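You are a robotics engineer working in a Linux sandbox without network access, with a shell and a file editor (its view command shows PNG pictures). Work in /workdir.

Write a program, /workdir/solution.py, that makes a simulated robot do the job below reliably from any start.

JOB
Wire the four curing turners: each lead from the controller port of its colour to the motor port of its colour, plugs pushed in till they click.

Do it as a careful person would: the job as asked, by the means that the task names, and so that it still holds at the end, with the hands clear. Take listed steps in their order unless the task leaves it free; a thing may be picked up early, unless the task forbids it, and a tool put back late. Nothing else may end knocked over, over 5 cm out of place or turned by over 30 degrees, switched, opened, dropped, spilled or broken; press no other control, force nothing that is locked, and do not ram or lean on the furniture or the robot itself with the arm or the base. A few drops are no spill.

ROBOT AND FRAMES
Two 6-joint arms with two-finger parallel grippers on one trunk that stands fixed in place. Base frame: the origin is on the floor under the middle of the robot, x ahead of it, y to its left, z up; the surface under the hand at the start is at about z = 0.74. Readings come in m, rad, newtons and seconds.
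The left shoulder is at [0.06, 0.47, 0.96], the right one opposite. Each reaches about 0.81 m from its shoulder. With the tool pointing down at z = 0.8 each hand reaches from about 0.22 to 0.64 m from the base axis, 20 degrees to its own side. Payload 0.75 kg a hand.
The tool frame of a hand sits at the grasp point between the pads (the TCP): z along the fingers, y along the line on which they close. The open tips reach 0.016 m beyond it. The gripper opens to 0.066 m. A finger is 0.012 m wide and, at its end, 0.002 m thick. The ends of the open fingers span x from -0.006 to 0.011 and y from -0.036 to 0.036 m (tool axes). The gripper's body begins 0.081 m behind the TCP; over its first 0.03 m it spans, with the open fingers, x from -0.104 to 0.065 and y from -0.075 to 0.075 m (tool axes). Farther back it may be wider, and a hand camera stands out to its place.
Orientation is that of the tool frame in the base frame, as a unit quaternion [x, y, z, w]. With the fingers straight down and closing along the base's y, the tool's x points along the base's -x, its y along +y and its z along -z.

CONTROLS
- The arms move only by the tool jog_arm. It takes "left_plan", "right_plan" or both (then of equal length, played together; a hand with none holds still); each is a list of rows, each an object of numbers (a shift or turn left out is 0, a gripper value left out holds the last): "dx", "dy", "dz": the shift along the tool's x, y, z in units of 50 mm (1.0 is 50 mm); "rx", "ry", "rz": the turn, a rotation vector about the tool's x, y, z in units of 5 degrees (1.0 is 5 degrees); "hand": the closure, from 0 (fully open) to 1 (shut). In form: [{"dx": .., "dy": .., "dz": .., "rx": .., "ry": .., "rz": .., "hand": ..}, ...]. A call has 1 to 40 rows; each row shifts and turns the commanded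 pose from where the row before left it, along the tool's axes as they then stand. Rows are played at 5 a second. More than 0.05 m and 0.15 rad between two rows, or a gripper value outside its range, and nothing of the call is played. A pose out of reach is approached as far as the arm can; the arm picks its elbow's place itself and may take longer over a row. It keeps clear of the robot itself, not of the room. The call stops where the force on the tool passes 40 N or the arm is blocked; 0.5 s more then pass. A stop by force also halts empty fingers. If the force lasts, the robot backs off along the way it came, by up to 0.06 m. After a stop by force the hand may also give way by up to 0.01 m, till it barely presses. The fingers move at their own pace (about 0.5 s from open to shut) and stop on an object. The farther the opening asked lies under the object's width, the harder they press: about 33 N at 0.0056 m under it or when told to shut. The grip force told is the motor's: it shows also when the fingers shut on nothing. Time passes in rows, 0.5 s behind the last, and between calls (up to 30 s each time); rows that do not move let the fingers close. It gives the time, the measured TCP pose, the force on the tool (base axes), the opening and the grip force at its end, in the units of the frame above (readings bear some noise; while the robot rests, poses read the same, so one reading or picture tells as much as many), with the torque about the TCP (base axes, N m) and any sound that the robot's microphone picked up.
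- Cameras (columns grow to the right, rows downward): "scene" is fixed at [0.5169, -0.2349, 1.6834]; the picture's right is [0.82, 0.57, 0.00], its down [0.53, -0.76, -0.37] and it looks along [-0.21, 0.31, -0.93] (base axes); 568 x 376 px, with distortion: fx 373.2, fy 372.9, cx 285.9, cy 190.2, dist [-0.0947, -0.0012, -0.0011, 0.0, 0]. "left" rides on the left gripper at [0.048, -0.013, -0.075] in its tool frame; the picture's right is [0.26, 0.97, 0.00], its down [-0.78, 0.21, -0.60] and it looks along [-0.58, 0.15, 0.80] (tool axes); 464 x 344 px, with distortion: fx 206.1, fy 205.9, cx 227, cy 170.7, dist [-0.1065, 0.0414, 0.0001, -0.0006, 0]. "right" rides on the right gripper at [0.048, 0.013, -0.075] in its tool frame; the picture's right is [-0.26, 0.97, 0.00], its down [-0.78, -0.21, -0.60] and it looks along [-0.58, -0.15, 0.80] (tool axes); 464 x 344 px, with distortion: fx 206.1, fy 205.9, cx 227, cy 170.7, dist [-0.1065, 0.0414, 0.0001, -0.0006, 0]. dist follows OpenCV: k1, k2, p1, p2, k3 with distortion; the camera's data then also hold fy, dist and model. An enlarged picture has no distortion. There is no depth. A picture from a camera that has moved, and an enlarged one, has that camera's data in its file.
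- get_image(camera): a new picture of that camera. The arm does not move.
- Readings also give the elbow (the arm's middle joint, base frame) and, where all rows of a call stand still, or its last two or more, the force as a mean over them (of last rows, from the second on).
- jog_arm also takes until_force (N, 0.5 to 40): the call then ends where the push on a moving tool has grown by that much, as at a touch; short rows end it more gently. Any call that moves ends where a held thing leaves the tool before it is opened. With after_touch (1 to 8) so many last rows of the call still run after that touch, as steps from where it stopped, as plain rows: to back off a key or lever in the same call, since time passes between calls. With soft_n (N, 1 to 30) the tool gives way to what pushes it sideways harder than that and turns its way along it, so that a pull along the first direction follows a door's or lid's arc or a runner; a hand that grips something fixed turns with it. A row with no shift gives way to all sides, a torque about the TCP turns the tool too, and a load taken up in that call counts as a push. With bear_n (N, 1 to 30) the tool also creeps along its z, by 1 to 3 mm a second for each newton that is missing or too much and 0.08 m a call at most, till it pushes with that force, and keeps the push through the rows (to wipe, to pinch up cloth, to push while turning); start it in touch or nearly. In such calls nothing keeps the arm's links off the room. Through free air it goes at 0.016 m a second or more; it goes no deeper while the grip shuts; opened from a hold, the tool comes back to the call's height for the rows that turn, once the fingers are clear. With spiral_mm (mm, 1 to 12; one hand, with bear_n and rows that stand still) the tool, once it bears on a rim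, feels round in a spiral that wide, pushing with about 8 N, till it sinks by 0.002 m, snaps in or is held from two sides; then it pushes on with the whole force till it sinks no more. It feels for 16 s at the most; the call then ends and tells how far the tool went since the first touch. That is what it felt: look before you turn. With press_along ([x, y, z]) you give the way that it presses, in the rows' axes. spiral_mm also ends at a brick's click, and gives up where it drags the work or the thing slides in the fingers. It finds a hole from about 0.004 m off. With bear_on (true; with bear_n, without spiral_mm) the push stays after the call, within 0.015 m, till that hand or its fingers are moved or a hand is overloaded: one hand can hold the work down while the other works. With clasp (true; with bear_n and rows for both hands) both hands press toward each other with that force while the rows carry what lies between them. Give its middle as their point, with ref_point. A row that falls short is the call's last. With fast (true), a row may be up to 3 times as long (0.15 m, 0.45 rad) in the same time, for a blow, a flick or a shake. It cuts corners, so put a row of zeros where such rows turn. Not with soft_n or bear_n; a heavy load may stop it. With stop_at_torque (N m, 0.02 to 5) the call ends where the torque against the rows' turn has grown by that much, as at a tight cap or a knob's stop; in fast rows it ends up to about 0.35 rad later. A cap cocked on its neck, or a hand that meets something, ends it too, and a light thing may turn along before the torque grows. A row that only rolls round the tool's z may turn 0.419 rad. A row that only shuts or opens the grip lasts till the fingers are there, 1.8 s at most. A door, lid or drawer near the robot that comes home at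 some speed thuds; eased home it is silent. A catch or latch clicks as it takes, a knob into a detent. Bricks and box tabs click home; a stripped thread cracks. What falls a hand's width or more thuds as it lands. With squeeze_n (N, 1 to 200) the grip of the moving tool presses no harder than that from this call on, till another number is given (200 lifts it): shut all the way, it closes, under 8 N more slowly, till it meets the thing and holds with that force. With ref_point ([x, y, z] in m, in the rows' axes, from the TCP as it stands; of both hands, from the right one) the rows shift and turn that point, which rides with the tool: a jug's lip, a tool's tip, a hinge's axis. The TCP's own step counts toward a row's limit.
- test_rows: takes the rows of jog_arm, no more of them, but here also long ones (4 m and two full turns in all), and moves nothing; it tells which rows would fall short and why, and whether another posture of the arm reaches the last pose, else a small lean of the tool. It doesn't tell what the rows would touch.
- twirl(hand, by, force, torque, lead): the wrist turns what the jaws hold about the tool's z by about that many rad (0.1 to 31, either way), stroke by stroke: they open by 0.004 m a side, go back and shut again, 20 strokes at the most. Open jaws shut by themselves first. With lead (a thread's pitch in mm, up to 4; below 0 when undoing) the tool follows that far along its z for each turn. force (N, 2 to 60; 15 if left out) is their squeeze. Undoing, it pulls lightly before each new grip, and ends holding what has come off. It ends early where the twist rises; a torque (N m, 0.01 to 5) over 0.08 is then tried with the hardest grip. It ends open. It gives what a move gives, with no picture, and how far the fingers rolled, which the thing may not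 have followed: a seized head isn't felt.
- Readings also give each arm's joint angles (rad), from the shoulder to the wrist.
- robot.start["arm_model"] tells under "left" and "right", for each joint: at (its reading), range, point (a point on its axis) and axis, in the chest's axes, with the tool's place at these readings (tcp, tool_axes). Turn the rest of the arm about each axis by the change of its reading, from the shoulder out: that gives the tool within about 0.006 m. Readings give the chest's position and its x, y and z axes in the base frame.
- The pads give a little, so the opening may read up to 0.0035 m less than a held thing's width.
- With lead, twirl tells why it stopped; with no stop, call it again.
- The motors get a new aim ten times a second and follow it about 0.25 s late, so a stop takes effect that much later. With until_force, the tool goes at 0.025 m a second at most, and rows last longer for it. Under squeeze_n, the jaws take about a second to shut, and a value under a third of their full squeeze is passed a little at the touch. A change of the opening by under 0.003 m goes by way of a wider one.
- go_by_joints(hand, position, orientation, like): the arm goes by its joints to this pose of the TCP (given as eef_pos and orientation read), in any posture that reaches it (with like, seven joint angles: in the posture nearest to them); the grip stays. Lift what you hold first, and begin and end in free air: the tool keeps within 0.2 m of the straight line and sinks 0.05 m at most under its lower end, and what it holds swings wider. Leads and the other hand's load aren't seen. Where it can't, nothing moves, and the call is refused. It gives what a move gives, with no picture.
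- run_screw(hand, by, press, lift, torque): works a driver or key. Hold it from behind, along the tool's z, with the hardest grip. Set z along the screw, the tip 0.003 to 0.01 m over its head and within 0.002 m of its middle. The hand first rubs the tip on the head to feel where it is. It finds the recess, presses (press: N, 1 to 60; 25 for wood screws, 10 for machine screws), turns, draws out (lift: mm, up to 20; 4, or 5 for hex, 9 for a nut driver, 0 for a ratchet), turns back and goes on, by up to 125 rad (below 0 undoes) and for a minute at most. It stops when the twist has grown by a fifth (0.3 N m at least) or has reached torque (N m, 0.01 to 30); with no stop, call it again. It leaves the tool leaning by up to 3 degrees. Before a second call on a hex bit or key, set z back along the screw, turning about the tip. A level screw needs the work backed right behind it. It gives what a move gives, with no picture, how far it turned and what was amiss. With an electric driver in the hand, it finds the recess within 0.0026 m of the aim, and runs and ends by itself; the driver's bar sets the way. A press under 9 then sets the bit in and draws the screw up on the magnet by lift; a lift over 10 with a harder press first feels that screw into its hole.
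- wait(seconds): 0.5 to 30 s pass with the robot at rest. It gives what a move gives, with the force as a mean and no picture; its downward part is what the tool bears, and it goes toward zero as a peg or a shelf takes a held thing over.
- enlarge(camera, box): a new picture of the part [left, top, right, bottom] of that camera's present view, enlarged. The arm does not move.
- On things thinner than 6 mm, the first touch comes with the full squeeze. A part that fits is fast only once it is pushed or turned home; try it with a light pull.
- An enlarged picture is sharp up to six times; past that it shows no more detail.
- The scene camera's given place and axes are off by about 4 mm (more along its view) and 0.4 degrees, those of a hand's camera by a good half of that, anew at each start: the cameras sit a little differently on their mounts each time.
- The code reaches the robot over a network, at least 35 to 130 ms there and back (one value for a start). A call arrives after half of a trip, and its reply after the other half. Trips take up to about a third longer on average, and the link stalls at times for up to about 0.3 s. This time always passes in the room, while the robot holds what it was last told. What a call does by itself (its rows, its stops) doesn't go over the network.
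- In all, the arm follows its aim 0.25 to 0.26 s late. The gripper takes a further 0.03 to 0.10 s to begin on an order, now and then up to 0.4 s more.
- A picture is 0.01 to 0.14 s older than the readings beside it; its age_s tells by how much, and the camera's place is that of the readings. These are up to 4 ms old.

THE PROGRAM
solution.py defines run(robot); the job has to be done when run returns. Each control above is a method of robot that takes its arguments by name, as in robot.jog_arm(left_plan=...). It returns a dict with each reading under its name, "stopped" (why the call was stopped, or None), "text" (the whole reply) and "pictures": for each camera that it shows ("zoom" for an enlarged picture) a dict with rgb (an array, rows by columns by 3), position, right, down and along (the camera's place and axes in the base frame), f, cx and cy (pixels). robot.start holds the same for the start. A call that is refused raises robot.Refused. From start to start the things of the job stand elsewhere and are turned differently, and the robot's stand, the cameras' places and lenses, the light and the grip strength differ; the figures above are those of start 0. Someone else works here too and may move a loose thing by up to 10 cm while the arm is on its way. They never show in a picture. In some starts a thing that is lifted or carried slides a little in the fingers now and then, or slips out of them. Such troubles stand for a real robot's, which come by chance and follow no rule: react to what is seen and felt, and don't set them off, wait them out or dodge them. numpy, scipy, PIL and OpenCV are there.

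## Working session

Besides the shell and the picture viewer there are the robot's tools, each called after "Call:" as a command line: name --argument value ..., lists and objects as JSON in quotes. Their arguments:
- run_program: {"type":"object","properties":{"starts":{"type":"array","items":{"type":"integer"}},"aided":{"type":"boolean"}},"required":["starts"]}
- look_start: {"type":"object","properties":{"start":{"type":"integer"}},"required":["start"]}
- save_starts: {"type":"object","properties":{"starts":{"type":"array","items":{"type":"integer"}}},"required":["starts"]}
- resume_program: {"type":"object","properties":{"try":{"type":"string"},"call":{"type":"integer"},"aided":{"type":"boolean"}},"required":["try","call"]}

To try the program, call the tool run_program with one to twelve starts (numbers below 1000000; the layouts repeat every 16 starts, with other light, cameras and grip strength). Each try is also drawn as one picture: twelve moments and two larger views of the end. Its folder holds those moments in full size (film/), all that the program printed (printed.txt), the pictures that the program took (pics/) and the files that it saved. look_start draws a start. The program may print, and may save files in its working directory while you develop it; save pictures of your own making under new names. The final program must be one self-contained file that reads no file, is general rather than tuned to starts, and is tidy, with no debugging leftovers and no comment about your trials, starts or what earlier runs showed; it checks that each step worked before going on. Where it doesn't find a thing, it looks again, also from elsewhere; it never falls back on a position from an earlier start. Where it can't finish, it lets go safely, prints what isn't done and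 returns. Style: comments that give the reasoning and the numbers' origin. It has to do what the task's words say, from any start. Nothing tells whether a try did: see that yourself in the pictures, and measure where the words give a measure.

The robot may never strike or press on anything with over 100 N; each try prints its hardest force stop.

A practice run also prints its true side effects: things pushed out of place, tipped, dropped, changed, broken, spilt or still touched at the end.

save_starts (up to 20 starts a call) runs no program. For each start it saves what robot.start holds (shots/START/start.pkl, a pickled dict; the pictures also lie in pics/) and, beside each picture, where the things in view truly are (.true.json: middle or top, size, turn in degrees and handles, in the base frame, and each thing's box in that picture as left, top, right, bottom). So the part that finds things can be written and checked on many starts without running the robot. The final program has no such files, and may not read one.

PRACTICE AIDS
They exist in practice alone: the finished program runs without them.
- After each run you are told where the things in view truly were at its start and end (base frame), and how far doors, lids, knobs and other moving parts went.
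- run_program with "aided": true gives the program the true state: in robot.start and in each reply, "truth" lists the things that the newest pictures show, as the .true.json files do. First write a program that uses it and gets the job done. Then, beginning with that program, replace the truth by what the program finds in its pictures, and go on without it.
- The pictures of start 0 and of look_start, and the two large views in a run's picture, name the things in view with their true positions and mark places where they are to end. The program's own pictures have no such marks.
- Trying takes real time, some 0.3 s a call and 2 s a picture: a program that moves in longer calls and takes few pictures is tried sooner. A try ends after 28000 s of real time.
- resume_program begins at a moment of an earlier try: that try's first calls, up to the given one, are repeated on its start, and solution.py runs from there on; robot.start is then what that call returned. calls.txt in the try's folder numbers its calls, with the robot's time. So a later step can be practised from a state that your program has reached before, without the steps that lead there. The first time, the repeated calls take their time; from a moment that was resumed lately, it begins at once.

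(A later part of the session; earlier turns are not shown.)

View /workdir/v/a.png

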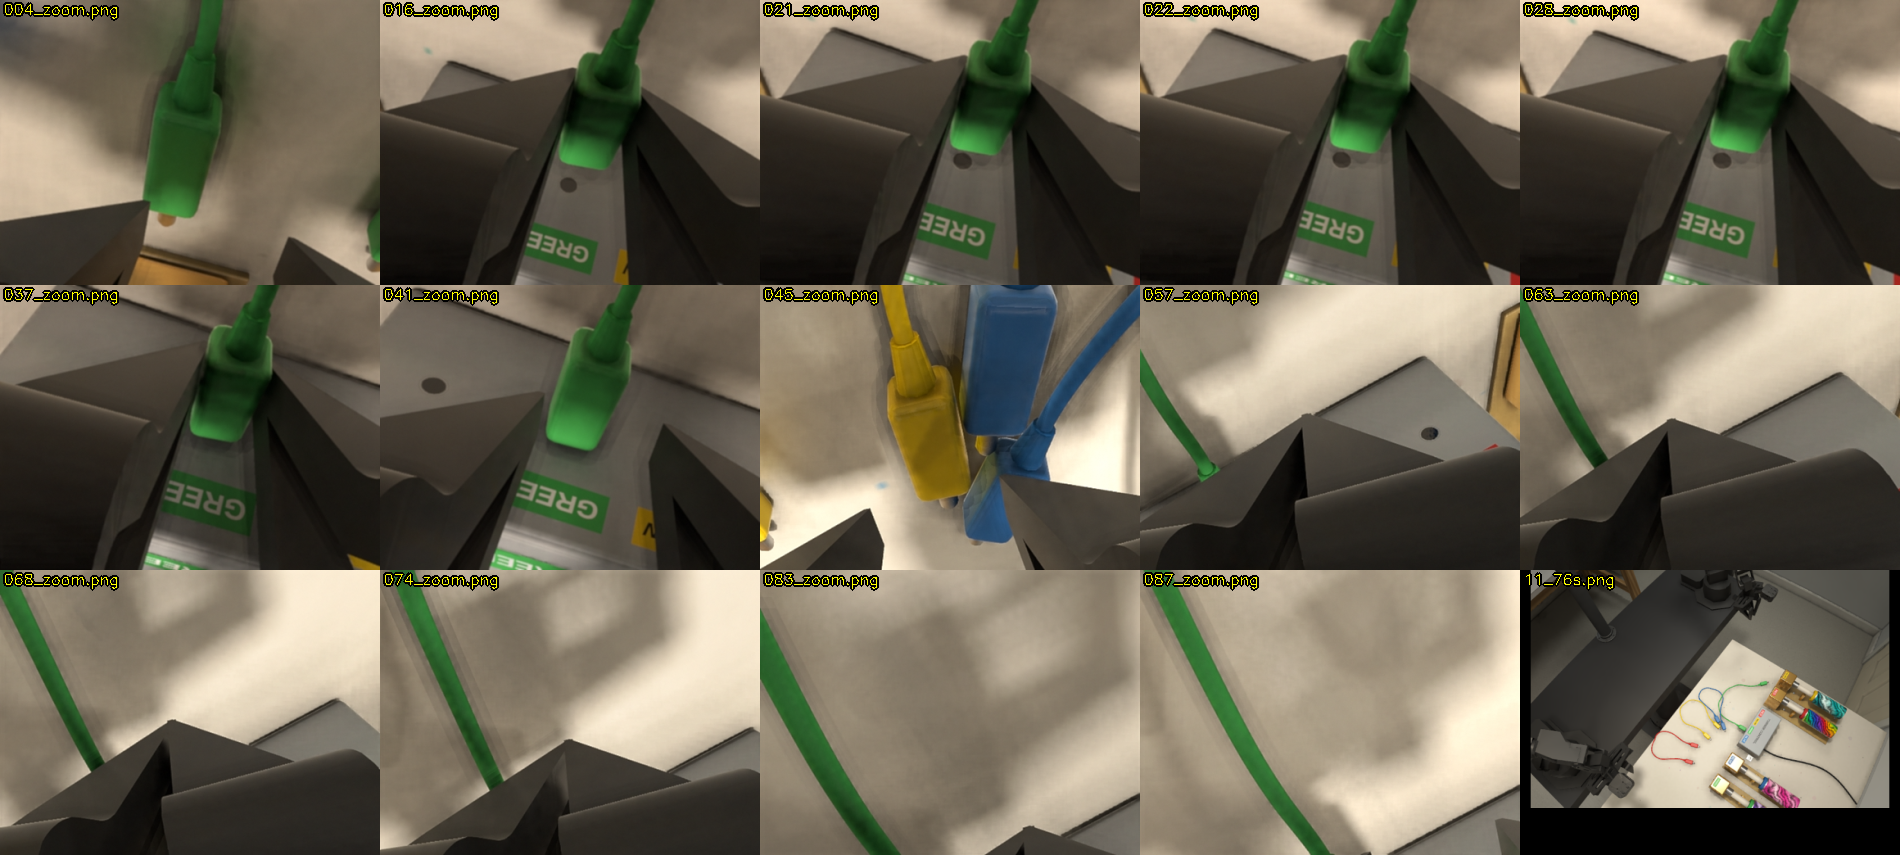

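```bash
cd /workdir && ls && cat build.sh && cat p1_base.py
```

```text
__pycache__
build.sh
geo.py
mont.py
off.py
p1_base.py
p2_vision.py
p3_motion.py
pics
runs
shots
solution.py
start0
v
x_ins.py
x_survey.py
xlib.py
#!/bin/bash
# build.sh [extra files...] : parts + extras -> solution.py
cd /workdir; cat p[1-9]_*.py "$@" > solution.py; python3 -m py_compile solution.py
import cv2
import numpy as np
from scipy.optimize import least_squares
from scipy.spatial.transform import Rotation

MM = 0.001
DEG = np.pi / 180
COLOURS = ('red', 'yellow', 'green', 'blue')
SIDE = {'left': 1, 'right': -1}
TABLE_Z = 0.74

# A port's frame: origin in the middle of the hole, x into the face, z up.
PORT_Z = 0.78
HOLE_RADIUS = 3.25 * MM
LABEL_SIZE = np.array([31.85, 11.9]) * MM
LABEL_RISE = 24 * MM

# A plug's frame: origin in the middle of its body, x toward the barrel.
BODY = np.array([30.5, 15, 15]) * MM
BODY_ROUNDING = 2.7 * MM
BOOT_LENGTH, BOOT_RADII = 10.5 * MM, (4.6 * MM, 3.0 * MM)
BARREL_LENGTH = 9.5 * MM
TIP = BODY[0] / 2 + BARREL_LENGTH
LYING_Z = TABLE_Z + BODY[2] / 2


# ---------------------------------------------------------------- geometry

def frame(position=(0, 0, 0), rotation=None):
    """A pose as a 4 x 4 matrix."""
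    pose = np.eye(4)
    pose[:3, 3] = position
    if rotation is not None:
        pose[:3, :3] = rotation
    return pose


def nudge(step):
    """The pose of a shift and a rotation vector, six numbers in all."""
    return frame(step[:3], cv2.Rodrigues(np.array(step[3:], float))[0])


def turn_of(pose):
    return Rotation.from_matrix(pose[:3, :3]).as_rotvec()


def between(a, b):
    """Pose b as seen from pose a, as a shift and a rotation vector."""
    relative = np.linalg.inv(a) @ b
    return np.r_[relative[:3, 3], turn_of(relative)]


def level(position, heading):
    """An upright frame whose x points along this heading."""
    return nudge(np.r_[position, 0, 0, heading])


def heading_of(pose):
    return np.arctan2(pose[1, 0], pose[0, 0])


def wrap(angle):
    return (angle + np.pi) % (2 * np.pi) - np.pi


def carry(pose, points):
    return np.asarray(points) @ pose[:3, :3].T + pose[:3, 3]


def tool_pose(position, heading, lean, roll=0.0):
    """The hand from above, its fingers leaning toward the heading and its camera behind them."""
    turn = Rotation.from_euler('ZXY', [heading, roll, -lean]).as_matrix()
    return frame(position, turn @ np.diag([-1.0, 1.0, -1.0]))
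```

```bash
cd /workdir && cat p2_vision.py
```

```text
# ---------------------------------------------------------------- pictures

# Hue and its tolerance (degrees) and the least saturation, once the table is balanced to white.
# Yellow and brass lie only 13 degrees apart, so their bands are narrow.
PAINT = {'red': (1, 14, 0.40), 'yellow': (52, 8, 0.42), 'green': (131, 28, 0.33),
         'blue': (214, 16, 0.36), 'brass': (35, 9, 0.33)}


def white_gain(rgb):
    """Channel gains that make the brightest pale surface, the table, neutral."""
    rgb = rgb.reshape(-1, 3).astype(np.float32)
    value = rgb.max(1)
    pale = (value - rgb.min(1) < 0.3 * value) & (value < 250)
    white = np.median(rgb[pale & (value >= np.percentile(value[pale], 85))], axis=0)
    return white.mean() / white


def camera_pose(picture):
    axes = np.column_stack([picture['right'], picture['down'], picture['along']])
    return frame(picture['position'], Rotation.from_matrix(axes).as_matrix())


class View:
    """A white-balanced pinhole picture. 'read' is its camera's pose as read, 'pose' as believed."""

    def __init__(self, picture, gain):
        rgb = np.ascontiguousarray(picture['rgb'])
        self.f, self.centre = picture['f'], np.array([picture['cx'], picture['cy']])
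        self.matrix = np.array([[self.f, 0, self.centre[0]], [0, self.f, self.centre[1]], [0, 0, 1]])
        if 'dist' in picture:
            rgb = cv2.undistort(rgb, self.matrix, np.array(picture['dist'], float))
        self.rgb = rgb.astype(np.float32) * np.float32(gain)
        self.size = np.array(rgb.shape[1::-1])
        self.read = self.pose = camera_pose(picture)
        self.hsv = cv2.cvtColor(cv2.GaussianBlur(self.rgb, (0, 0), 0.6), cv2.COLOR_RGB2HSV)
        self.fields = {}

    def paint(self, colour, pale=False):
        """How much each pixel has this colour, from 0 to 1, in light and shadow alike."""
        if (colour, pale) not in self.fields:
            hue, tolerance, least = PAINT[colour]
            least *= 0.58 if pale else 1
            off = np.abs((self.hsv[..., 0] - hue + 180) % 360 - 180)
            # The floor under the brightness keeps the grain of the black fingers from counting.
            saturation = self.hsv[..., 1] * self.hsv[..., 2] / (self.hsv[..., 2] + 6)
            self.fields[colour, pale] = np.float32(np.clip(0.5 + 1.2 * (tolerance - off) / tolerance, 0, 1)
                                                   * np.clip(0.5 + 1.4 * (saturation - least) / least, 0, 1))
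        return self.fields[colour, pale]

    def label_paint(self, colour, width):
        """The same with a label's lettering, up to this many pixels wide, filled in."""
        if colour == 'yellow':
            # Green blurs into brass by way of yellow; such fringes are thin.
            field = cv2.morphologyEx(self.paint(colour), cv2.MORPH_OPEN, np.ones((3, 3)))
        else:
            # White lettering makes a blurred label paler.
            field = self.paint(colour, pale=True)
        return cv2.morphologyEx(field, cv2.MORPH_CLOSE, cv2.getStructuringElement(cv2.MORPH_ELLIPSE, (width, width)))

    def local(self, points):
        return (np.asarray(points) - self.pose[:3, 3]) @ self.pose[:3, :3]

    def project(self, points):
        local = self.local(points)
        return self.centre + self.f * local[..., :2] / np.maximum(local[..., 2:], 0.01)

    def scale(self, point):
        """Pixels per metre at this point."""
        return self.f / max(self.local(point)[2], 0.01)

    def on_plane(self, pixels, height):
        """Where the rays through these pixels meet a level plane."""
        flat = (np.asarray(pixels, float) - self.centre) / self.f
        rays = np.concatenate([flat, np.ones_like(flat[..., :1])], -1) @ self.pose[:3, :3].T
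        return self.pose[:3, 3] + rays * (height - self.pose[2, 3]) / np.minimum(rays[..., 2:], -1e-3)

    def shows(self, pixels, margin=0):
        return np.all((pixels >= margin) & (pixels <= self.size - 1 - margin), axis=-1)


def sample(image, pixels):
    """The image's values at an array of pixel places, rows by columns by 2."""
    return cv2.remap(image, np.float32(pixels), None, cv2.INTER_LINEAR, borderMode=cv2.BORDER_REPLICATE)


def find_edges(view, field, pixels, normals, reach, gap=2.5):
    """How far along its normal each outline point is from the place where the field falls.

    The field tells which edge is meant. The place is then taken halfway between the plain
    colours on both sides, since a hue or saturation step lies off the true edge in a blurred picture.
    Returns the distances in pixels and a weight for each.
    """
    step = 0.5
    lag = int(round(gap / step))
    span = int(np.ceil(reach / step)) + 2 * lag
    along = np.arange(-span, span + 1) * step
    tangents = normals[:, ::-1] * [1, -1]
    grid = pixels[:, None] + along[None, :, None] * normals[:, None]
    grids = [grid + shift * tangents[:, None] for shift in (-1, 0, 1)]
    amount = np.mean([sample(field, g) for g in grids], axis=0)
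    rgb = np.mean([sample(view.rgb, g) for g in grids], axis=0)
    inner = slice(2 * lag, -2 * lag)
    fall = (np.roll(amount, lag, 1) - np.roll(amount, -lag, 1))[:, inner]
    change = np.linalg.norm(np.roll(rgb, 2, 1) - np.roll(rgb, -2, 1), axis=2)[:, inner]
    score = np.maximum(fall, 0) * np.sqrt(change) * (1 - 0.4 * (along[inner] / (reach + step)) ** 2)
    best = score.argmax(1)
    rows = np.arange(len(pixels))
    window = rgb[rows[:, None], (best + 2 * lag)[:, None] + np.arange(-lag, lag + 1)]
    contrast = window[:, 0] - window[:, -1]
    strength = np.linalg.norm(contrast, axis=1)
    share = np.einsum('nkc,nc->nk', window - window[:, -1:], contrast) / (strength[:, None] ** 2 + 1e-6)
    distance = along[best + 2 * lag] + step * (np.clip(share, 0, 1).sum(1) - 0.5 - lag)
    weight = np.clip((fall[rows, best] - 0.08) / 0.25, 0, 1) * np.clip((strength - 4) / 12, 0, 1)
    return distance, weight * view.shows(pixels + distance[:, None] * normals, gap)


def best_shift(field, pixels, normals, reach, band):
    """The shift of a whole outline that best has the field inside it and not outside, and its score."""
    pad = int(np.ceil(reach + band)) + 2
    soft = cv2.GaussianBlur(field, (0, 0), max(0.5 * band, 0.5))
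    soft = cv2.copyMakeBorder(soft, pad, pad, pad, pad, cv2.BORDER_REPLICATE)
    reach = int(reach)
    total = np.zeros((2 * reach + 1,) * 2, np.float32)
    seen = np.all((pixels >= 0) & (pixels < field.shape[::-1]), axis=1)
    for pixel, normal in zip(pixels[seen], normals[seen]):
        inside, outside = (soft[v:v + 2 * reach + 1, u:u + 2 * reach + 1] for u, v in
                           np.rint([pixel - band * normal, pixel + band * normal]).astype(int) + pad - reach)
        total += np.maximum(inside - outside, -0.2)
    v, u = np.unravel_index(total.argmax(), total.shape)
    return np.array([u - reach, v - reach], float), total[v, u] / max(seen.sum(), 1)


def shifted(view, pose, shift):
    """The pose moved across the line of sight by so many pixels."""
    return frame(view.pose[:3, :2] @ shift / view.scale(pose[:3, 3])) @ pose


def fit_pose(view, measure, pose, prior, spread, reaches):
    """Fit a pose to edges, near a prior with this spread (shift and turn in the thing's axes).

    measure(pose, reach) gives outline points in the thing's frame, their normals in the picture,
    the pixels where their edges were found, and weights. Returns the pose, the share of the
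    outline that lies on an edge, and the pose's covariance.
    """
    spread = np.asarray(spread, float)
    for reach in reaches:
        points, normals, found, weight = measure(pose, reach)
        if np.count_nonzero(weight) < 8:
            return pose, 0.0, np.diag(spread ** 2)
        slack = max(0.5, 0.25 * reach)

        def misfit(candidate):
            return np.sum((view.project(carry(candidate, points)) - found) * normals, axis=1)

        for _ in range(4):
            error = misfit(pose)
            slope = np.column_stack([(misfit(pose @ nudge(1e-5 * axis)) - error) / 1e-5 for axis in np.eye(6)])
            # Neighbouring points err alike, so the whole outline counts as 30 points at the most.
            trust = weight / (1 + (error / slack) ** 2) ** 2 / slack ** 2 * min(1, 30 / len(points))
            stiffness = slope.T @ (slope * trust[:, None]) + np.diag(spread ** -2)
            pull = slope.T @ (trust * error) + between(prior, pose) / spread ** 2
            pose = pose @ nudge(-np.linalg.solve(stiffness, pull))
    return pose, float(np.mean((weight > 0.2) & (np.abs(misfit(pose)) < 1.2))), np.linalg.inv(stiffness)


def outward(view, pose, points, directions):
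    """Unit normals in the picture for outline points of a port's face, given their outward directions."""
    base = view.project(carry(pose, points))
    tangents = view.project(carry(pose, points + 1e-4 * np.cross([1, 0, 0], directions))) - base
    normals = tangents[:, ::-1] * [1, -1] / np.linalg.norm(tangents, axis=1, keepdims=True)
    away = view.project(carry(pose, points + 1e-4 * directions)) - base
    return base, normals * np.sign(np.sum(normals * away, axis=1))[:, None]


# ---------------------------------------------------------------- ports

def label_outline():
    """Points along the label's four edges in the port's frame, with their outward directions."""
    points, directions = [], []
    for axis, count in ((0, 8), (1, 14)):
        for sign in (-1, 1):
            edge = np.zeros((count, 2))
            edge[:, axis], edge[:, 1 - axis] = sign, np.linspace(-0.85, 0.85, count)
            points.append(edge * LABEL_SIZE / 2 + [0, LABEL_RISE])
            directions.append(np.tile(sign * np.eye(2)[axis], (count, 1)))
    return (np.insert(np.vstack(part), 0, 0, axis=1) for part in (points, directions))


LABEL_POINTS, LABEL_DIRECTIONS = label_outline()
LABEL_CORNERS = np.array([[0, y * LABEL_SIZE[0] / 2, LABEL_RISE + z * LABEL_SIZE[1] / 2]
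                          for y, z in ((1, 1), (-1, 1), (-1, -1), (1, -1))])
PORT_MARKS = np.vstack([LABEL_CORNERS, np.zeros(3)])
RIM = np.array([[0, np.cos(a), np.sin(a)] for a in np.linspace(0, 2 * np.pi, 16, endpoint=False)])


def find_hole(view, pose, reach):
    """The shift in pixels from the expected hole to a round patch unlike its surround, and its contrast.

    The hole is shiny and mirrors whatever faces it, so any colour counts that differs from the
    face in the same way all round.
    """
    steps = np.arange(-np.ceil(reach), np.ceil(reach) + 0.1, 0.5 if reach < 6 else 1.0)
    shifts = np.stack(np.meshgrid(steps, steps), -1).reshape(-1, 2)
    log = np.log(cv2.GaussianBlur(view.rgb, (0, 0), 0.7) + 12)
    inside, outside = (sample(log, view.project(carry(pose, RIM * HOLE_RADIUS * size)) + shifts[:, None])
                       for size in (0.68, 1.35))
    step = inside - outside
    usual = step.mean(1)
    agree = np.einsum('nkc,nc->nk', step, usual) / (np.linalg.norm(usual, axis=1, keepdims=True) + 1e-6)
    score = np.sort(agree, axis=1)[:, 2:8].mean(1) / np.sqrt(3)
    return shifts[score.argmax()], float(score.max())


def hole_edges(view, pose, shift):
    """The rim's points, normals, found pixels and weights for a hole lying this far from its pose."""
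    points = RIM * HOLE_RADIUS
    pixels, normals = outward(view, pose, points, RIM)
    pixels = pixels + shift
    radius = HOLE_RADIUS * view.scale(pose[:3, 3])
    middle = view.project(pose[:3, 3]) + shift
    core = sample(view.rgb, (middle + 0.6 * (pixels - middle))[None])[0].mean(0)
    face = np.median(sample(view.rgb, (middle + 1.5 * (pixels - middle))[None])[0], axis=0)
    field = np.clip((view.rgb - face) @ (core - face) / (np.sum((core - face) ** 2) + 1), 0, 1)
    distance, weight = find_edges(view, np.float32(field), pixels, normals, max(1, 0.2 * radius),
                                  np.clip(0.4 * radius, 1, 2.5))
    return points, normals, pixels + distance[:, None] * normals, weight


def fit_port(view, colour, guess, spread, search=0.0):
    """Fit a port's label and hole, looked for within 'search' metres of the guess.

    Returns the pose, the share of the label's outline found and the hole's contrast (0 if unseen).
    """
    scale = view.scale(guess[:3, 3])
    field = view.label_paint(colour, 2 * int(1.3 * MM * scale) + 3)
    gap = np.clip(1.2 * MM * scale, 1.0, 2.5)
    pose = guess
    if search:
        shift, _ = best_shift(field, *outward(view, pose, LABEL_POINTS, LABEL_DIRECTIONS),
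                              search * scale, max(1.0, 1.2 * MM * scale))
        pose = shifted(view, pose, shift)

    def label(pose, reach):
        pixels, normals = outward(view, pose, LABEL_POINTS, LABEL_DIRECTIONS)
        distance, weight = find_edges(view, field, pixels, normals, reach, gap)
        return LABEL_POINTS, normals, pixels + distance[:, None] * normals, weight

    reaches = [max(1.5, size * MM * scale) for size in (2.5, 1.5, 0.8, 0.4)]
    pose, share, _ = fit_pose(view, label, pose, guess, spread, reaches)
    if not view.shows(view.project(pose[:3, 3]), HOLE_RADIUS * scale):
        return pose, share, 0.0
    shift, contrast = find_hole(view, pose, max(3.0, 2.5 * MM * scale))
    if contrast < 0.05:
        return pose, share, 0.0
    hole = hole_edges(view, pose, shift)

    def both(pose, reach):
        return [np.concatenate(pair) for pair in zip(label(pose, reach), hole)]

    pose, _, _ = fit_pose(view, both, pose, guess, spread, [max(reaches[0], 4 * np.linalg.norm(shift)), 3, 1.5])
    return pose, share, contrast


def blobs(mask, least):
    contours, _ = cv2.findContours(mask.astype(np.uint8), cv2.RETR_EXTERNAL, cv2.CHAIN_APPROX_NONE)
    return [c[:, 0].astype(float) for c in contours if cv2.contourArea(c) >= least]


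def label_guess(view, contour):
    """The upright port whose label would have this outline, or None if it is no such rectangle."""
    hull = cv2.convexHull(np.float32(contour))
    quad = cv2.approxPolyN(hull, 4).reshape(-1, 2) if len(hull) > 4 else hull.reshape(-1, 2)
    if len(quad) != 4 or cv2.contourArea(np.float32(contour)) < 0.6 * cv2.contourArea(quad):
        return None
    start = view.on_plane(quad.mean(0), PORT_Z + LABEL_RISE) - [0, 0, LABEL_RISE]
    if np.linalg.norm(start - view.pose[:3, 3]) > 0.9:
        return None
    expected = view.project(carry(level(start, 0), LABEL_CORNERS))
    orders = [np.roll(q, k, axis=0) for q in (quad, quad[::-1]) for k in range(4)]
    quad = min(orders, key=lambda q: np.sum((q - expected) ** 2))

    def misfit(x):
        corners = view.project(carry(level(x[:3], x[3]), LABEL_CORNERS))
        return np.r_[(corners - quad).ravel(), (x[2] - PORT_Z) / 0.02, x[3] / (15 * DEG)]

    result = least_squares(misfit, np.r_[start, 0], x_scale=[0.01, 0.01, 0.01, 0.2], max_nfev=20)
    if np.abs(result.fun[:8]).max() > 1.5 + 0.12 * np.linalg.norm(quad[0] - quad[1]):
        return None
    return level(result.x[:3], result.x[3])


def find_ports(view):
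    """All ports in plain sight, as (name, pose); a name is (colour, 'motor' or 'controller')."""
    ports = {}
    for colour in COLOURS:
        for contour in blobs(view.label_paint(colour, 7) > 0.45, 200):
            guess = label_guess(view, contour) if view.shows(contour, 2).all() else None
            if guess is None:
                continue
            pose, share, contrast = fit_port(view, colour, guess, [0.03] * 3 + [5 * DEG, 5 * DEG, 12 * DEG])
            # A label lying on top of a box, or a plug, fits no upright face with a hole at port height.
            if share < 0.7 or contrast < 0.08 or abs(pose[2, 3] - PORT_Z) > 0.05 or pose[2, 2] < np.cos(14 * DEG):
                continue
            around = sample(view.hsv, view.project(carry(pose, RIM * 3 * HOLE_RADIUS))[None])[0]
            brass = np.mean(around[:, 1] * around[:, 2] > 0.3 * (around[:, 2] + 15))
            if 0.25 < brass < 0.7:
                continue
            name = (colour, 'motor' if brass > 0.5 else 'controller')
            if name not in ports or share > ports[name][1]:
                ports[name] = (pose, share)
    return {name: pose for name, (pose, _) in ports.items()}


# ---------------------------------------------------------------- plugs

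def plug_parts():
    """Points on the plug's rounded body and on its boot; each part is convex."""
    angles = np.linspace(0, np.pi / 2, 5)
    corner = np.unique(np.round([[np.cos(a) * np.cos(e), np.sin(a) * np.cos(e), np.sin(e)]
                                 for a in angles for e in angles], 9), axis=0)
    corner = BODY / 2 + BODY_ROUNDING * (corner - 1)
    body = np.vstack([corner * [i, j, k] for i in (-1, 1) for j in (-1, 1) for k in (-1, 1)])
    boot = np.vstack([RIM * radius - [BODY[0] / 2 + back, 0, 0]
                      for radius, back in zip(BOOT_RADII, (0, BOOT_LENGTH))])
    return body, boot


PLUG_PARTS = plug_parts()


def plug_outline(view, pose):
    """Points on the outline of a plug's coloured parts, in its frame, and their normals in the picture."""
    hulls = []
    for part in PLUG_PARTS:
        pixels = np.float32(view.project(carry(pose, part)))
        order = cv2.convexHull(pixels, returnPoints=False)[:, 0]
        hulls.append((part[order], pixels[order]))
    all_points, all_normals = [], []
    for (points, pixels), (_, other), count in zip(hulls, hulls[::-1], (72, 28)):
        sides = np.roll(pixels, -1, 0) - pixels
        lengths = np.linalg.norm(sides, axis=1) + 1e-9
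        ends = np.cumsum(lengths)
        places = (np.arange(count) + 0.5) * ends[-1] / count
        side = np.searchsorted(ends, places)
        share = (1 - (ends[side] - places) / lengths[side])[:, None]
        keep = np.array([cv2.pointPolygonTest(other, tuple(map(float, pixel)), True) < -0.3 * MM * view.scale(
            pose[:3, 3]) for pixel in pixels[side] + share * sides[side]])
        points = points[side] * (1 - share) + np.roll(points, -1, 0)[side] * share
        # The boot's far end runs into the cable and shows no edge.
        keep &= points[:, 0] > -BODY[0] / 2 - BOOT_LENGTH + 0.5 * MM
        all_points.append(points[keep])
        all_normals.append((sides[side, ::-1] * [1, -1] / lengths[side, None])[keep])
    return np.vstack(all_points), np.vstack(all_normals)


def match_plug(view, colour, guesses, search):
    """Of these poses, each shifted by up to 'search' metres, the one whose outline suits best, and its score."""
    best = (guesses[0], -1.0)
    for guess in guesses:
        scale = view.scale(guess[:3, 3])
        points, normals = plug_outline(view, guess)
        shift, score = best_shift(view.paint(colour), view.project(carry(guess, points)), normals,
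                                  search * scale, max(1.0, 1.5 * MM * scale))
        if score > best[1]:
            best = (shifted(view, guess, shift), score)
    return best


def fit_plug(view, colour, pose, prior, spread, held=False):
    """Fit a plug's outline; returns the pose and the share of the outline found."""
    scale = view.scale(pose[:3, 3])

    def measure(pose, reach):
        points, normals = plug_outline(view, pose)
        if held:
            # The finger on the camera's side hides that flank.
            camera_side = np.sign(carry(np.linalg.inv(pose), view.pose[:3, 3])[1])
            keep = (points[:, 1] * camera_side < 4.5 * MM) | (points[:, 0] < -BODY[0] / 2 + 3 * MM)
            points, normals = points[keep], normals[keep]
        pixels = view.project(carry(pose, points))
        distance, weight = find_edges(view, view.paint(colour), pixels, normals, reach,
                                      np.clip(0.8 * MM * scale, 1, 2.5))
        return points, normals, pixels + distance[:, None] * normals, weight

    reaches = [max(1.5, size * MM * scale) for size in (3, 2, 1.2, 0.7, 0.5)]
    return fit_pose(view, measure, pose, prior, spread, reaches)[:2]
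```

```bash
cd /workdir && cat p3_motion.py && cat x_ins.py && cat off.py mont.py
```

```text
# ---------------------------------------------------------------- arms

SHOULDER = np.array([0.06, 0.47, 0.96])
WRIST_BEHIND_TCP = 0.2
OPEN_WIDTH = 0.066


def wrist_reach(name, tool):
    """How far the wrist lies from the shoulder; the stretched arm is 0.605 m long."""
    return np.linalg.norm(tool[:3, 3] - WRIST_BEHIND_TCP * tool[:3, 2] - SHOULDER * [1, SIDE[name], 1])


def plan_rows(start, goals, stride):
    """Rows that lead in straight lines from one pose through the others."""
    rows = []
    for goal in goals:
        way = between(start, goal)
        count = int(max(1, np.ceil(np.linalg.norm(way[:3]) / stride), np.ceil(np.linalg.norm(way[3:]) / 0.13)))
        for i in range(count):
            shift = Rotation.from_rotvec(way[3:] * i / count).inv().apply(way[:3] / count)
            values = np.r_[shift / 0.05, way[3:] / count / (5 * DEG)]
            rows.append(dict(zip(('dx', 'dy', 'dz', 'rx', 'ry', 'rz'), map(float, values))))
        start = goal
    return rows


class Arm:
    """One arm with its camera. Poses are as believed: the readings with their error taken out."""

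    def __init__(self, robot, name):
        self.robot, self.name, self.side = robot, name, SIDE[name]
        self.error = np.zeros(6)
        self.note(robot.start)
        picture = robot.start['pictures'][name]
        self.mount = np.linalg.inv(self.read) @ camera_pose(picture)
        self.gain = white_gain(picture['rgb'])
        self.lens = picture

    def note(self, reply):
        self.read = frame(reply[self.name + '_eef_pos'],
                          Rotation.from_quat(reply[self.name + '_orientation']).as_matrix())
        self.force = np.array(reply[self.name + '_force'])
        self.width = reply[self.name + '_grip_width']
        return reply

    @staticmethod
    def corrected(read, error):
        """The readings err by a shift and by a turn about the TCP, nearly the same all over the table."""
        return frame(read[:3, 3] + error[:3], nudge(error)[:3, :3] @ read[:3, :3])

    @property
    def pose(self):
        return self.corrected(self.read, self.error)

    def rows(self, goals, stride):
        return plan_rows(self.read, [self.corrected(goal, -self.error) for goal in goals], stride)

    def jog(self, rows, **options):
        for first in range(0, len(rows), 40):
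            reply = self.note(self.robot.jog_arm(**{self.name + '_plan': rows[first:first + 40]}, **options))
            if reply['stopped']:
                break
        return reply

    def move(self, *goals, width=None, stride=0.03, rest=1, **options):
        """Go through these poses; a last row at rest lets the arm catch up before a picture."""
        rows = self.rows(goals, stride) + [{'dx': 0.0} for _ in range(rest)]
        if width is not None:
            rows[0]['hand'] = 1 - width / OPEN_WIDTH
        return self.jog(rows, **options)

    def settle(self, goal, tolerance, tries=4):
        """Friction leaves the tool some millimetres off its aim, so the rest is asked for again."""
        for _ in range(tries):
            off = between(self.pose, goal)
            if np.linalg.norm(off[:3]) < tolerance and np.linalg.norm(off[3:]) < 1.5 * DEG:
                break
            if self.move(goal, stride=0.02, rest=0)['stopped']:
                break

    def grip(self, width):
        return self.jog([{'hand': 1 - width / OPEN_WIDTH}])

    def shifted(self, shift):
        return frame(shift) @ self.pose

    def look(self, box=None):
        """A view through the hand's camera, of a box in its picture or of all of it."""
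        if box is None:
            picture = self.robot.get_image(camera=self.name)['pictures'][self.name]
        else:
            picture = self.robot.enlarge(camera=self.name, box=[int(v) for v in box])['pictures']['zoom']
        view = View(picture, self.gain)
        self.read = view.read @ np.linalg.inv(self.mount)
        view.pose = self.pose @ self.mount
        return view

    def look_at(self, points, margin):
        """An enlarged view of these points with a margin in metres."""
        local = carry(np.linalg.inv(self.pose @ self.mount), np.atleast_2d(points))
        return self.look(box_around(self.lens, local, margin))


def box_around(lens, local, margin):
    """The box in a camera's picture around points given in its frame."""
    depth = np.maximum(local[:, 2:], 0.03)
    flat = local[:, :2] / depth
    square = np.minimum(np.sum(flat ** 2, axis=1, keepdims=True), 2)
    flat = flat * (1 + lens['dist'][0] * square + lens['dist'][1] * square ** 2)
    pixels = [lens['cx'], lens['cy']] + lens['f'] * flat
    size = np.array(lens['rgb'].shape[1::-1])
    low = np.clip((pixels - lens['f'] * margin / depth).min(0), 0, size - 40)
    high = np.clip((pixels + lens['f'] * margin / depth).max(0), low + 40, size)
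    return np.r_[low, high]


def move_both(arms, goals):
    plans = {name: arms[name].rows([goal], 0.04) for name, goal in goals.items()}
    length = min(40, max(map(len, plans.values())) + 1)
    robot = next(iter(arms.values())).robot
    reply = robot.jog_arm(**{name + '_plan': (rows + [{'dx': 0.0}] * length)[:length] for name, rows in plans.items()})
    for arm in arms.values():
        arm.note(reply)


# ---------------------------------------------------------------- survey

def calibrate(arms, sightings):
    """Solve for the ports' poses and both arms' reading errors together.

    A sighting is (arm, number of its stop, view, port name, pixels of the label's corners and the hole).
    The ports stand upright at one height and nearly in one row, which shows how each camera truly leans.
    """
    names = sorted({s[3] for s in sightings})
    stops = sorted({s[1] for s in sightings})
    hands = list(arms)

    def unpack(x):
        row, ports, errors, wobble = np.split(x, np.cumsum([2, 3 * len(names), 12]))
        line = level([row[0], 0, PORT_Z], row[1])
        own = ports.reshape(-1, 3)
        poses = {name: line @ level([p[0], p[1], 0], p[2]) for name, p in zip(names, own)}
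        return poses, own, errors.reshape(2, 6), wobble.reshape(-1, 6)

    def seen(x):
        poses, _, errors, wobble = unpack(x)
        for arm, stop, view, name, pixels in sightings:
            error = errors[hands.index(arm.name)] + wobble[stops.index(stop)]
            camera = Arm.corrected(view.read @ np.linalg.inv(arm.mount), error) @ arm.mount
            local = carry(np.linalg.inv(camera) @ poses[name], PORT_MARKS)
            yield (view.centre + view.f * local[:, :2] / local[:, 2:] - pixels).ravel()

    def misfit(x, trust):
        _, own, errors, wobble = unpack(x)
        return np.concatenate([t * off for t, off in zip(trust, seen(x))] + [
            own[:, 0] / (2 * MM), own[:, 2] / (1 * DEG),
            (errors / np.repeat([6 * MM, 4 * DEG], 3)).ravel(),
            (wobble / np.repeat([2 * MM, 0.7 * DEG], 3)).ravel()])

    rough = {name: np.median([view.on_plane(pixels[4], PORT_Z) for _, _, view, n, pixels in sightings if n == name],
                             axis=0) for name in names}
    x = np.r_[np.median([p[0] for p in rough.values()]), 0, np.ravel([[0, rough[n][1], 0] for n in names]),
              np.zeros(12 + 6 * len(stops))]
    trust = np.full(len(sightings), 0.1)
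    # Tighten step by step, and let sightings that disagree with the rest count less and less.
    for slack in (8, 3, 1, 0.6, 0.6):
        x = least_squares(misfit, x, args=(trust,), x_scale='jac', max_nfev=6).x
        off = np.array([np.sqrt(np.mean(part ** 2)) for part in seen(x)])
        trust = 1 / slack / (1 + (off / slack) ** 2)
    poses, _, errors, _ = unpack(x)
    for name, error in zip(hands, errors):
        arms[name].error = error
    return {name: poses[name] for s, o in zip(sightings, off) for name in [s[3]] if o < 2.5}


def parking(arm):
    return tool_pose([0.30, 0.36 * arm.side, 0.95], 0, 20 * DEG)


def survey_ports(arms):
    """Find the eight ports and calibrate the arms on them."""
    sightings, ports = [], {}
    # Each round looks from other places: (x, how far to the arm's own side, z, lean).
    rounds = [[(0.37, 0.02, 0.92, 45), (0.37, 0.20, 0.92, 45)],
              [(0.40, 0.10, 0.88, 45), (0.40, 0.30, 0.88, 45)],
              [(0.33, -0.04, 0.93, 50), (0.35, 0.15, 0.95, 38)]]
    for number, stops in enumerate(rounds):
        for arm in arms.values():
            for x, y, z, lean in stops:
                # The camera sits rolled by 15 degrees; turning against that lays the row along the free top band.
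                arm.move(tool_pose([x, y * arm.side, z], 0, lean * DEG) @ nudge([0, 0, 0, 0, 0, 10 * DEG * arm.side]),
                         width=OPEN_WIDTH, stride=0.04, rest=2)
                for left in (20, 147, 274):
                    view = arm.look([left, 5, left + 170, 132])
                    sightings += [(arm, (number, arm.name, y), view, name, view.project(carry(pose, PORT_MARKS)))
                                  for name, pose in find_ports(view).items()]
            arm.move(parking(arm), stride=0.04, rest=0)
        if all(len({s[3] for s in sightings if s[0] is arm}) >= 3 for arm in arms.values()):
            ports = calibrate(arms, sightings)
            if len(ports) == 2 * len(COLOURS):
                break
    return ports


LEAN = 22 * DEG
def grasp_pose(plug, lean):
    lowest = 16 * MM * np.cos(lean) + 11 * MM * np.sin(lean)
    heading = heading_of(plug)
    return tool_pose(carry(level(plug[:3, 3], heading), [-4 * MM, 0, lowest - BODY[2] / 2]), heading, lean)
def fmt(T): return f'{(T[:3,3]*1000).round(1)} {(turn_of(T)/DEG).round(1)}'
def extra(r): return [l for l in r['text'].split('\n') if not l.startswith(('left', 'right', 'chest', 'time', 'truth'))]
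def tru(robot, colour, near):
    T = [t for t in robot.last.get('truth', []) if t['name'] == colour + ' plug']
    t = min(T, key=lambda t: np.linalg.norm(np.array(t['centre']) - near))
    return t['centre'], t.get('yaw', 0) + 90, t.get('tilt')
class Spy:
    def __init__(s, r): s.r = r; s.start = r.start; s.Refused = r.Refused; s.last = r.start
    def __getattr__(s, n):
        def f(**k):
            r = getattr(s.r, n)(**k)
            if r.get('truth'): s.last = r
            return r
        return f
def xpick(arm, colour, plug):
    arm.move(frame([0, 0, 0.04]) @ grasp_pose(plug, LEAN), width=0.030, rest=2)
    view = arm.look_at(plug[:3, 3], 0.035)
    guess, score = match_plug(view, colour, [plug @ level([0, 0, 0], a * DEG) for a in (-10, 0, 10)], 0.02)
    plug, share = fit_plug(view, colour, guess, level([*view.on_plane(view.project(guess[:3, 3]), LYING_Z)], heading_of(guess)), [0.01, 0.01, 0.004, 3 * DEG, 3 * DEG, 15 * DEG])
    print('hover', fmt(plug), round(score, 2), round(share, 2), tru(arm.robot, colour, plug[:3, 3]))
    goal = grasp_pose(plug, LEAN)
    arm.settle(frame([0, 0, 0.018]) @ goal, 1.5 * MM)
    r = arm.move(frame([0, 0, -0.008]) @ goal, stride=0.005, rest=0, until_force=6)
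    print('touch', between(goal, arm.pose).round(4), r['stopped'] is not None)
    arm.move(arm.shifted([0, 0, 1.5 * MM]), rest=0)
    arm.grip(0)
    held = np.linalg.inv(arm.pose) @ plug
    flat = np.linalg.inv(goal) @ level(plug[:3, 3], heading_of(plug))
    flat[[0, 2], 3] = held[[0, 2], 3]
    print('width', arm.width, 'held', fmt(np.linalg.inv(flat) @ held))
    arm.move(arm.shifted([0, 0, 0.04]), rest=0)
    return flat
def xsee(arm, colour, held, port, flat):
    view = arm.look_at(np.vstack([carry(port, PORT_MARKS), carry(arm.pose @ held, [[-0.022, 0, 0]])]), 0.008)
    guess, score = match_plug(view, colour, [arm.pose @ held], 0.005)
    plug, share = fit_plug(view, colour, guess, arm.pose @ flat, [0.003, 0.0025, 0.003, 1 * DEG, 3 * DEG, 1 * DEG], held=True)
    seen, pshare, con = fit_port(view, colour, port, [0.008] * 3 + [1.5 * DEG] * 3, 0.012)
    held = np.linalg.inv(arm.pose) @ plug
    rel = between(seen, plug @ frame([TIP, 0, 0]))
    print('see plug', fmt(np.linalg.inv(flat) @ held), round(share, 2), 'port', fmt(seen), round(pshare, 2), round(con, 2), 'tip', (rel[:3] * 1000).round(1), (rel[3:] / DEG).round(1), tru(arm.robot, colour, plug[:3, 3]))
    return held, seen
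def at_port(port, held, gap, roll, off=(0, 0)):
    return port @ nudge([-TIP - gap, *off, roll, 0, 0]) @ np.linalg.inv(held)
def run(robot):
    import pickle
    np.set_printoptions(suppress=True)
    robot = Spy(robot)
    arms = {name: Arm(robot, name) for name in SIDE}
    ports, err = pickle.load(open('/workdir/runs/007_start0/cal.pkl', 'rb'))
    for n in arms: arms[n].error = err[n]
    move_both(arms, {n: parking(a) for n, a in arms.items()})
    for name, colour, plug, kind in [('left', 'blue', level([0.432, 0.061, LYING_Z], -16 * DEG), None), ('left', 'green', level([0.476, 0.175, LYING_Z], 4 * DEG), 'controller'), ('right', 'yellow', level([0.413, -0.031, LYING_Z], -9 * DEG), 'controller')][1:]:
        arm = arms[name]
        held = flat = xpick(arm, colour, plug)
        port = ports[colour, kind]
        roll = next(r for r in np.arange(0, 40, 2) * DEG * -arm.side if wrist_reach(name, at_port(port, held, -BARREL_LENGTH, r)) < 0.575)
        print('roll', roll / DEG)
        arm.move(frame([0, 0, 0.01]) @ at_port(port, held, 0.04, roll), at_port(port, held, 0.025, roll), rest=2)
        for gap in (0.010, 0.008, 0.008):
            held, port = xsee(arm, colour, held, port, flat)
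            arm.settle(at_port(port, held, gap, roll), 0.6 * MM)
        held, port = xsee(arm, colour, held, port, flat)
        def rep(r):
            rel = between(port, arm.pose @ held @ frame([TIP, 0, 0]))
            print('  tip', (rel[:3] * 1000).round(1), (rel[3:] / DEG).round(1), 'F', arm.force, arm.width, extra(r))
        for k in range(7):
            rep(arm.move(arm.shifted(port[:3, 0] * 0.004), stride=0.002, rest=0, until_force=20))
        xsee(arm, colour, held, port, flat)
        rep(arm.grip(0.026))
        arm.move(arm.shifted([-0.02, 0, 0.04]), rest=2)
        arm.look_at(port[:3, 3], 0.04); print(tru(robot, colour, port[:3, 3]))
        arm.move(parking(arm))
import pickle,glob,json,sys
def lib(parts=('p1_base.py','p2_vision.py')):
    g={}
    for p in parts: exec(compile(open('/workdir/'+p).read(),p,'exec'),g)
    return g
def pics(run):
    log=pickle.load(open(f'/workdir/runs/{run}/log.pkl','rb'))
    return [(e[1],e[2],list(e[3]['pictures'].values())[0],e[3].get('truth'),e[4] if len(e)>4 else None) for e in log if e[0]=='pic']
import sys,cv2,numpy as np
def mont(ims,out,cols=4,w=464,labels=None):
    o=[]
    for i,im in enumerate(ims):
        if isinstance(im,str):
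            lab=im.split('/')[-1]; im=cv2.imread(im)
        else: lab=labels[i] if labels else str(i)
        h=int(w*0.75)
        s=min(w/im.shape[1],h/im.shape[0])
        im=cv2.resize(im,None,fx=s,fy=s,interpolation=cv2.INTER_CUBIC if s>1 else cv2.INTER_AREA)
        c=np.zeros((h,w,3),np.uint8); c[:im.shape[0],:im.shape[1]]=im[:h,:w]
        cv2.putText(c,lab,(3,14),0,0.5,(0,0,0),3);cv2.putText(c,lab,(3,14),0,0.5,(0,255,255),1)
        o.append(c)
    while len(o)%cols: o.append(np.zeros_like(o[0]))
    cv2.imwrite(out,np.vstack([np.hstack(o[i:i+cols]) for i in range(0,len(o),cols)]))
if __name__=='__main__':
    mont(sys.argv[4:],sys.argv[1],int(sys.argv[2]),int(sys.argv[3]))
```

```bash
cd /workdir && ls shots shots/0 shots/0/pics 2>/dev/null | head -60; ls runs v pics; cat shots/0/pics/000_scene.true.json | head -60
```

```text
shots:
0
1
10
11
12
13
14
15
16
17
2
22
28
3
31
4
47
5
6
7
8
9

shots/0:
pics
start.pkl

shots/0/pics:
000_left.json
000_left.png
000_left.true.json
000_right.json
000_right.png
000_right.true.json
000_scene.json
000_scene.png
000_scene.true.json
pics:

runs:
002_start1
003_start0
004_start0
006_start13
006_start3
006_start31
006_start47
007_start0
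007_start12
007_start6
007_start9
008_start0

v:
a.png
scene0.png
scene1.png
scene2.png
scene3.png
{"time_s": 0.0, "things": [{"name": "green lead", "centre": [0.37, 0.199, 0.744], "corners": [[0.319, 0.23, 0.744], [0.325, 0.152, 0.745], [0.453, 0.174, 0.748], [0.448, 0.239, 0.747]], "top_z": 0.748, "box": [307, 151, 362, 192]}, {"name": "green plug", "centre": [0.47, 0.241, 0.747], "size": [0.015, 0.015, 0.05], "yaw": -85.0, "tilt": 90, "foot_top_z": [0.74, 0.755], "box": [361, 171, 378, 181]}, {"name": "green plug", "centre": [0.476, 0.175, 0.747], "size": [0.015, 0.015, 0.05], "yaw": -86.0, "tilt": 90, "foot_top_z": [0.74, 0.755], "box": [351, 191, 367, 201]}, {"name": "blue lead", "centre": [0.341, 0.121, 0.744], "corners": [[0.285, 0.094, 0.742], [0.411, 0.067, 0.747], [0.429, 0.131, 0.748], [0.312, 0.176, 0.742]], "top_z": 0.748, "box": [283, 164, 335, 214]}, {"name": "blue plug", "centre": [0.45, 0.125, 0.748], "size": [0.015, 0.015, 0.05], "yaw": -106.0, "tilt": 89, "foot_top_z": [0.74, 0.756], "box": [334, 197, 348, 213]}, {"name": "blue plug", "centre": [0.432, 0.061, 0.747], "size": [0.015, 0.015, 0.05], "yaw": -106.0, "tilt": 90, "foot_top_z": [0.74, 0.755], "box": [316, 213, 329, 228]}, {"name": "yellow lead", "centre": [0.306, -0.048, 0.743], "corners": [[0.251, -0.077, 0.742], [0.381, -0.093, 0.747], [0.391, -0.028, 0.747], [0.264, -0.006, 0.742]], "top_z": 0.747, "box": [236, 210, 272, 257]}, {"name": "yellow plug", "centre": [0.413, -0.031, 0.747], "size": [0.015, 0.015, 0.05], "yaw": -99.0, "tilt": 90, "foot_top_z": [0.74, 0.755], "box": [291, 240, 304, 251]}, {"name": "yellow plug", "centre": [0.403, -0.097, 0.747], "size": [0.015, 0.015, 0.05], "yaw": -99.0, "tilt": 90, "foot_top_z": [0.74, 0.755], "box": [272, 256, 286, 270]}, {"name": "red lead", "centre":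 [0.296, -0.219, 0.743], "corners": [[0.238, -0.195, 0.742], [0.264, -0.274, 0.742], [0.383, -0.225, 0.747], [0.362, -0.163, 0.747]], "top_z": 0.747, "box": [190, 254, 249, 301]}, {"name": "red plug", "centre": [0.384, -0.155, 0.747], "size": [0.015, 0.015, 0.05], "yaw": -72.0, "tilt": 90, "foot_top_z": [0.74, 0.755], "box": [249, 273, 269, 282]}, {"name": "red plug", "centre": [0.405, -0.218, 0.747], "size": [0.015, 0.015, 0.05], "yaw": -72.0, "tilt": 90, "foot_top_z": [0.74, 0.755], "box": [240, 299, 260, 308]}]}
```

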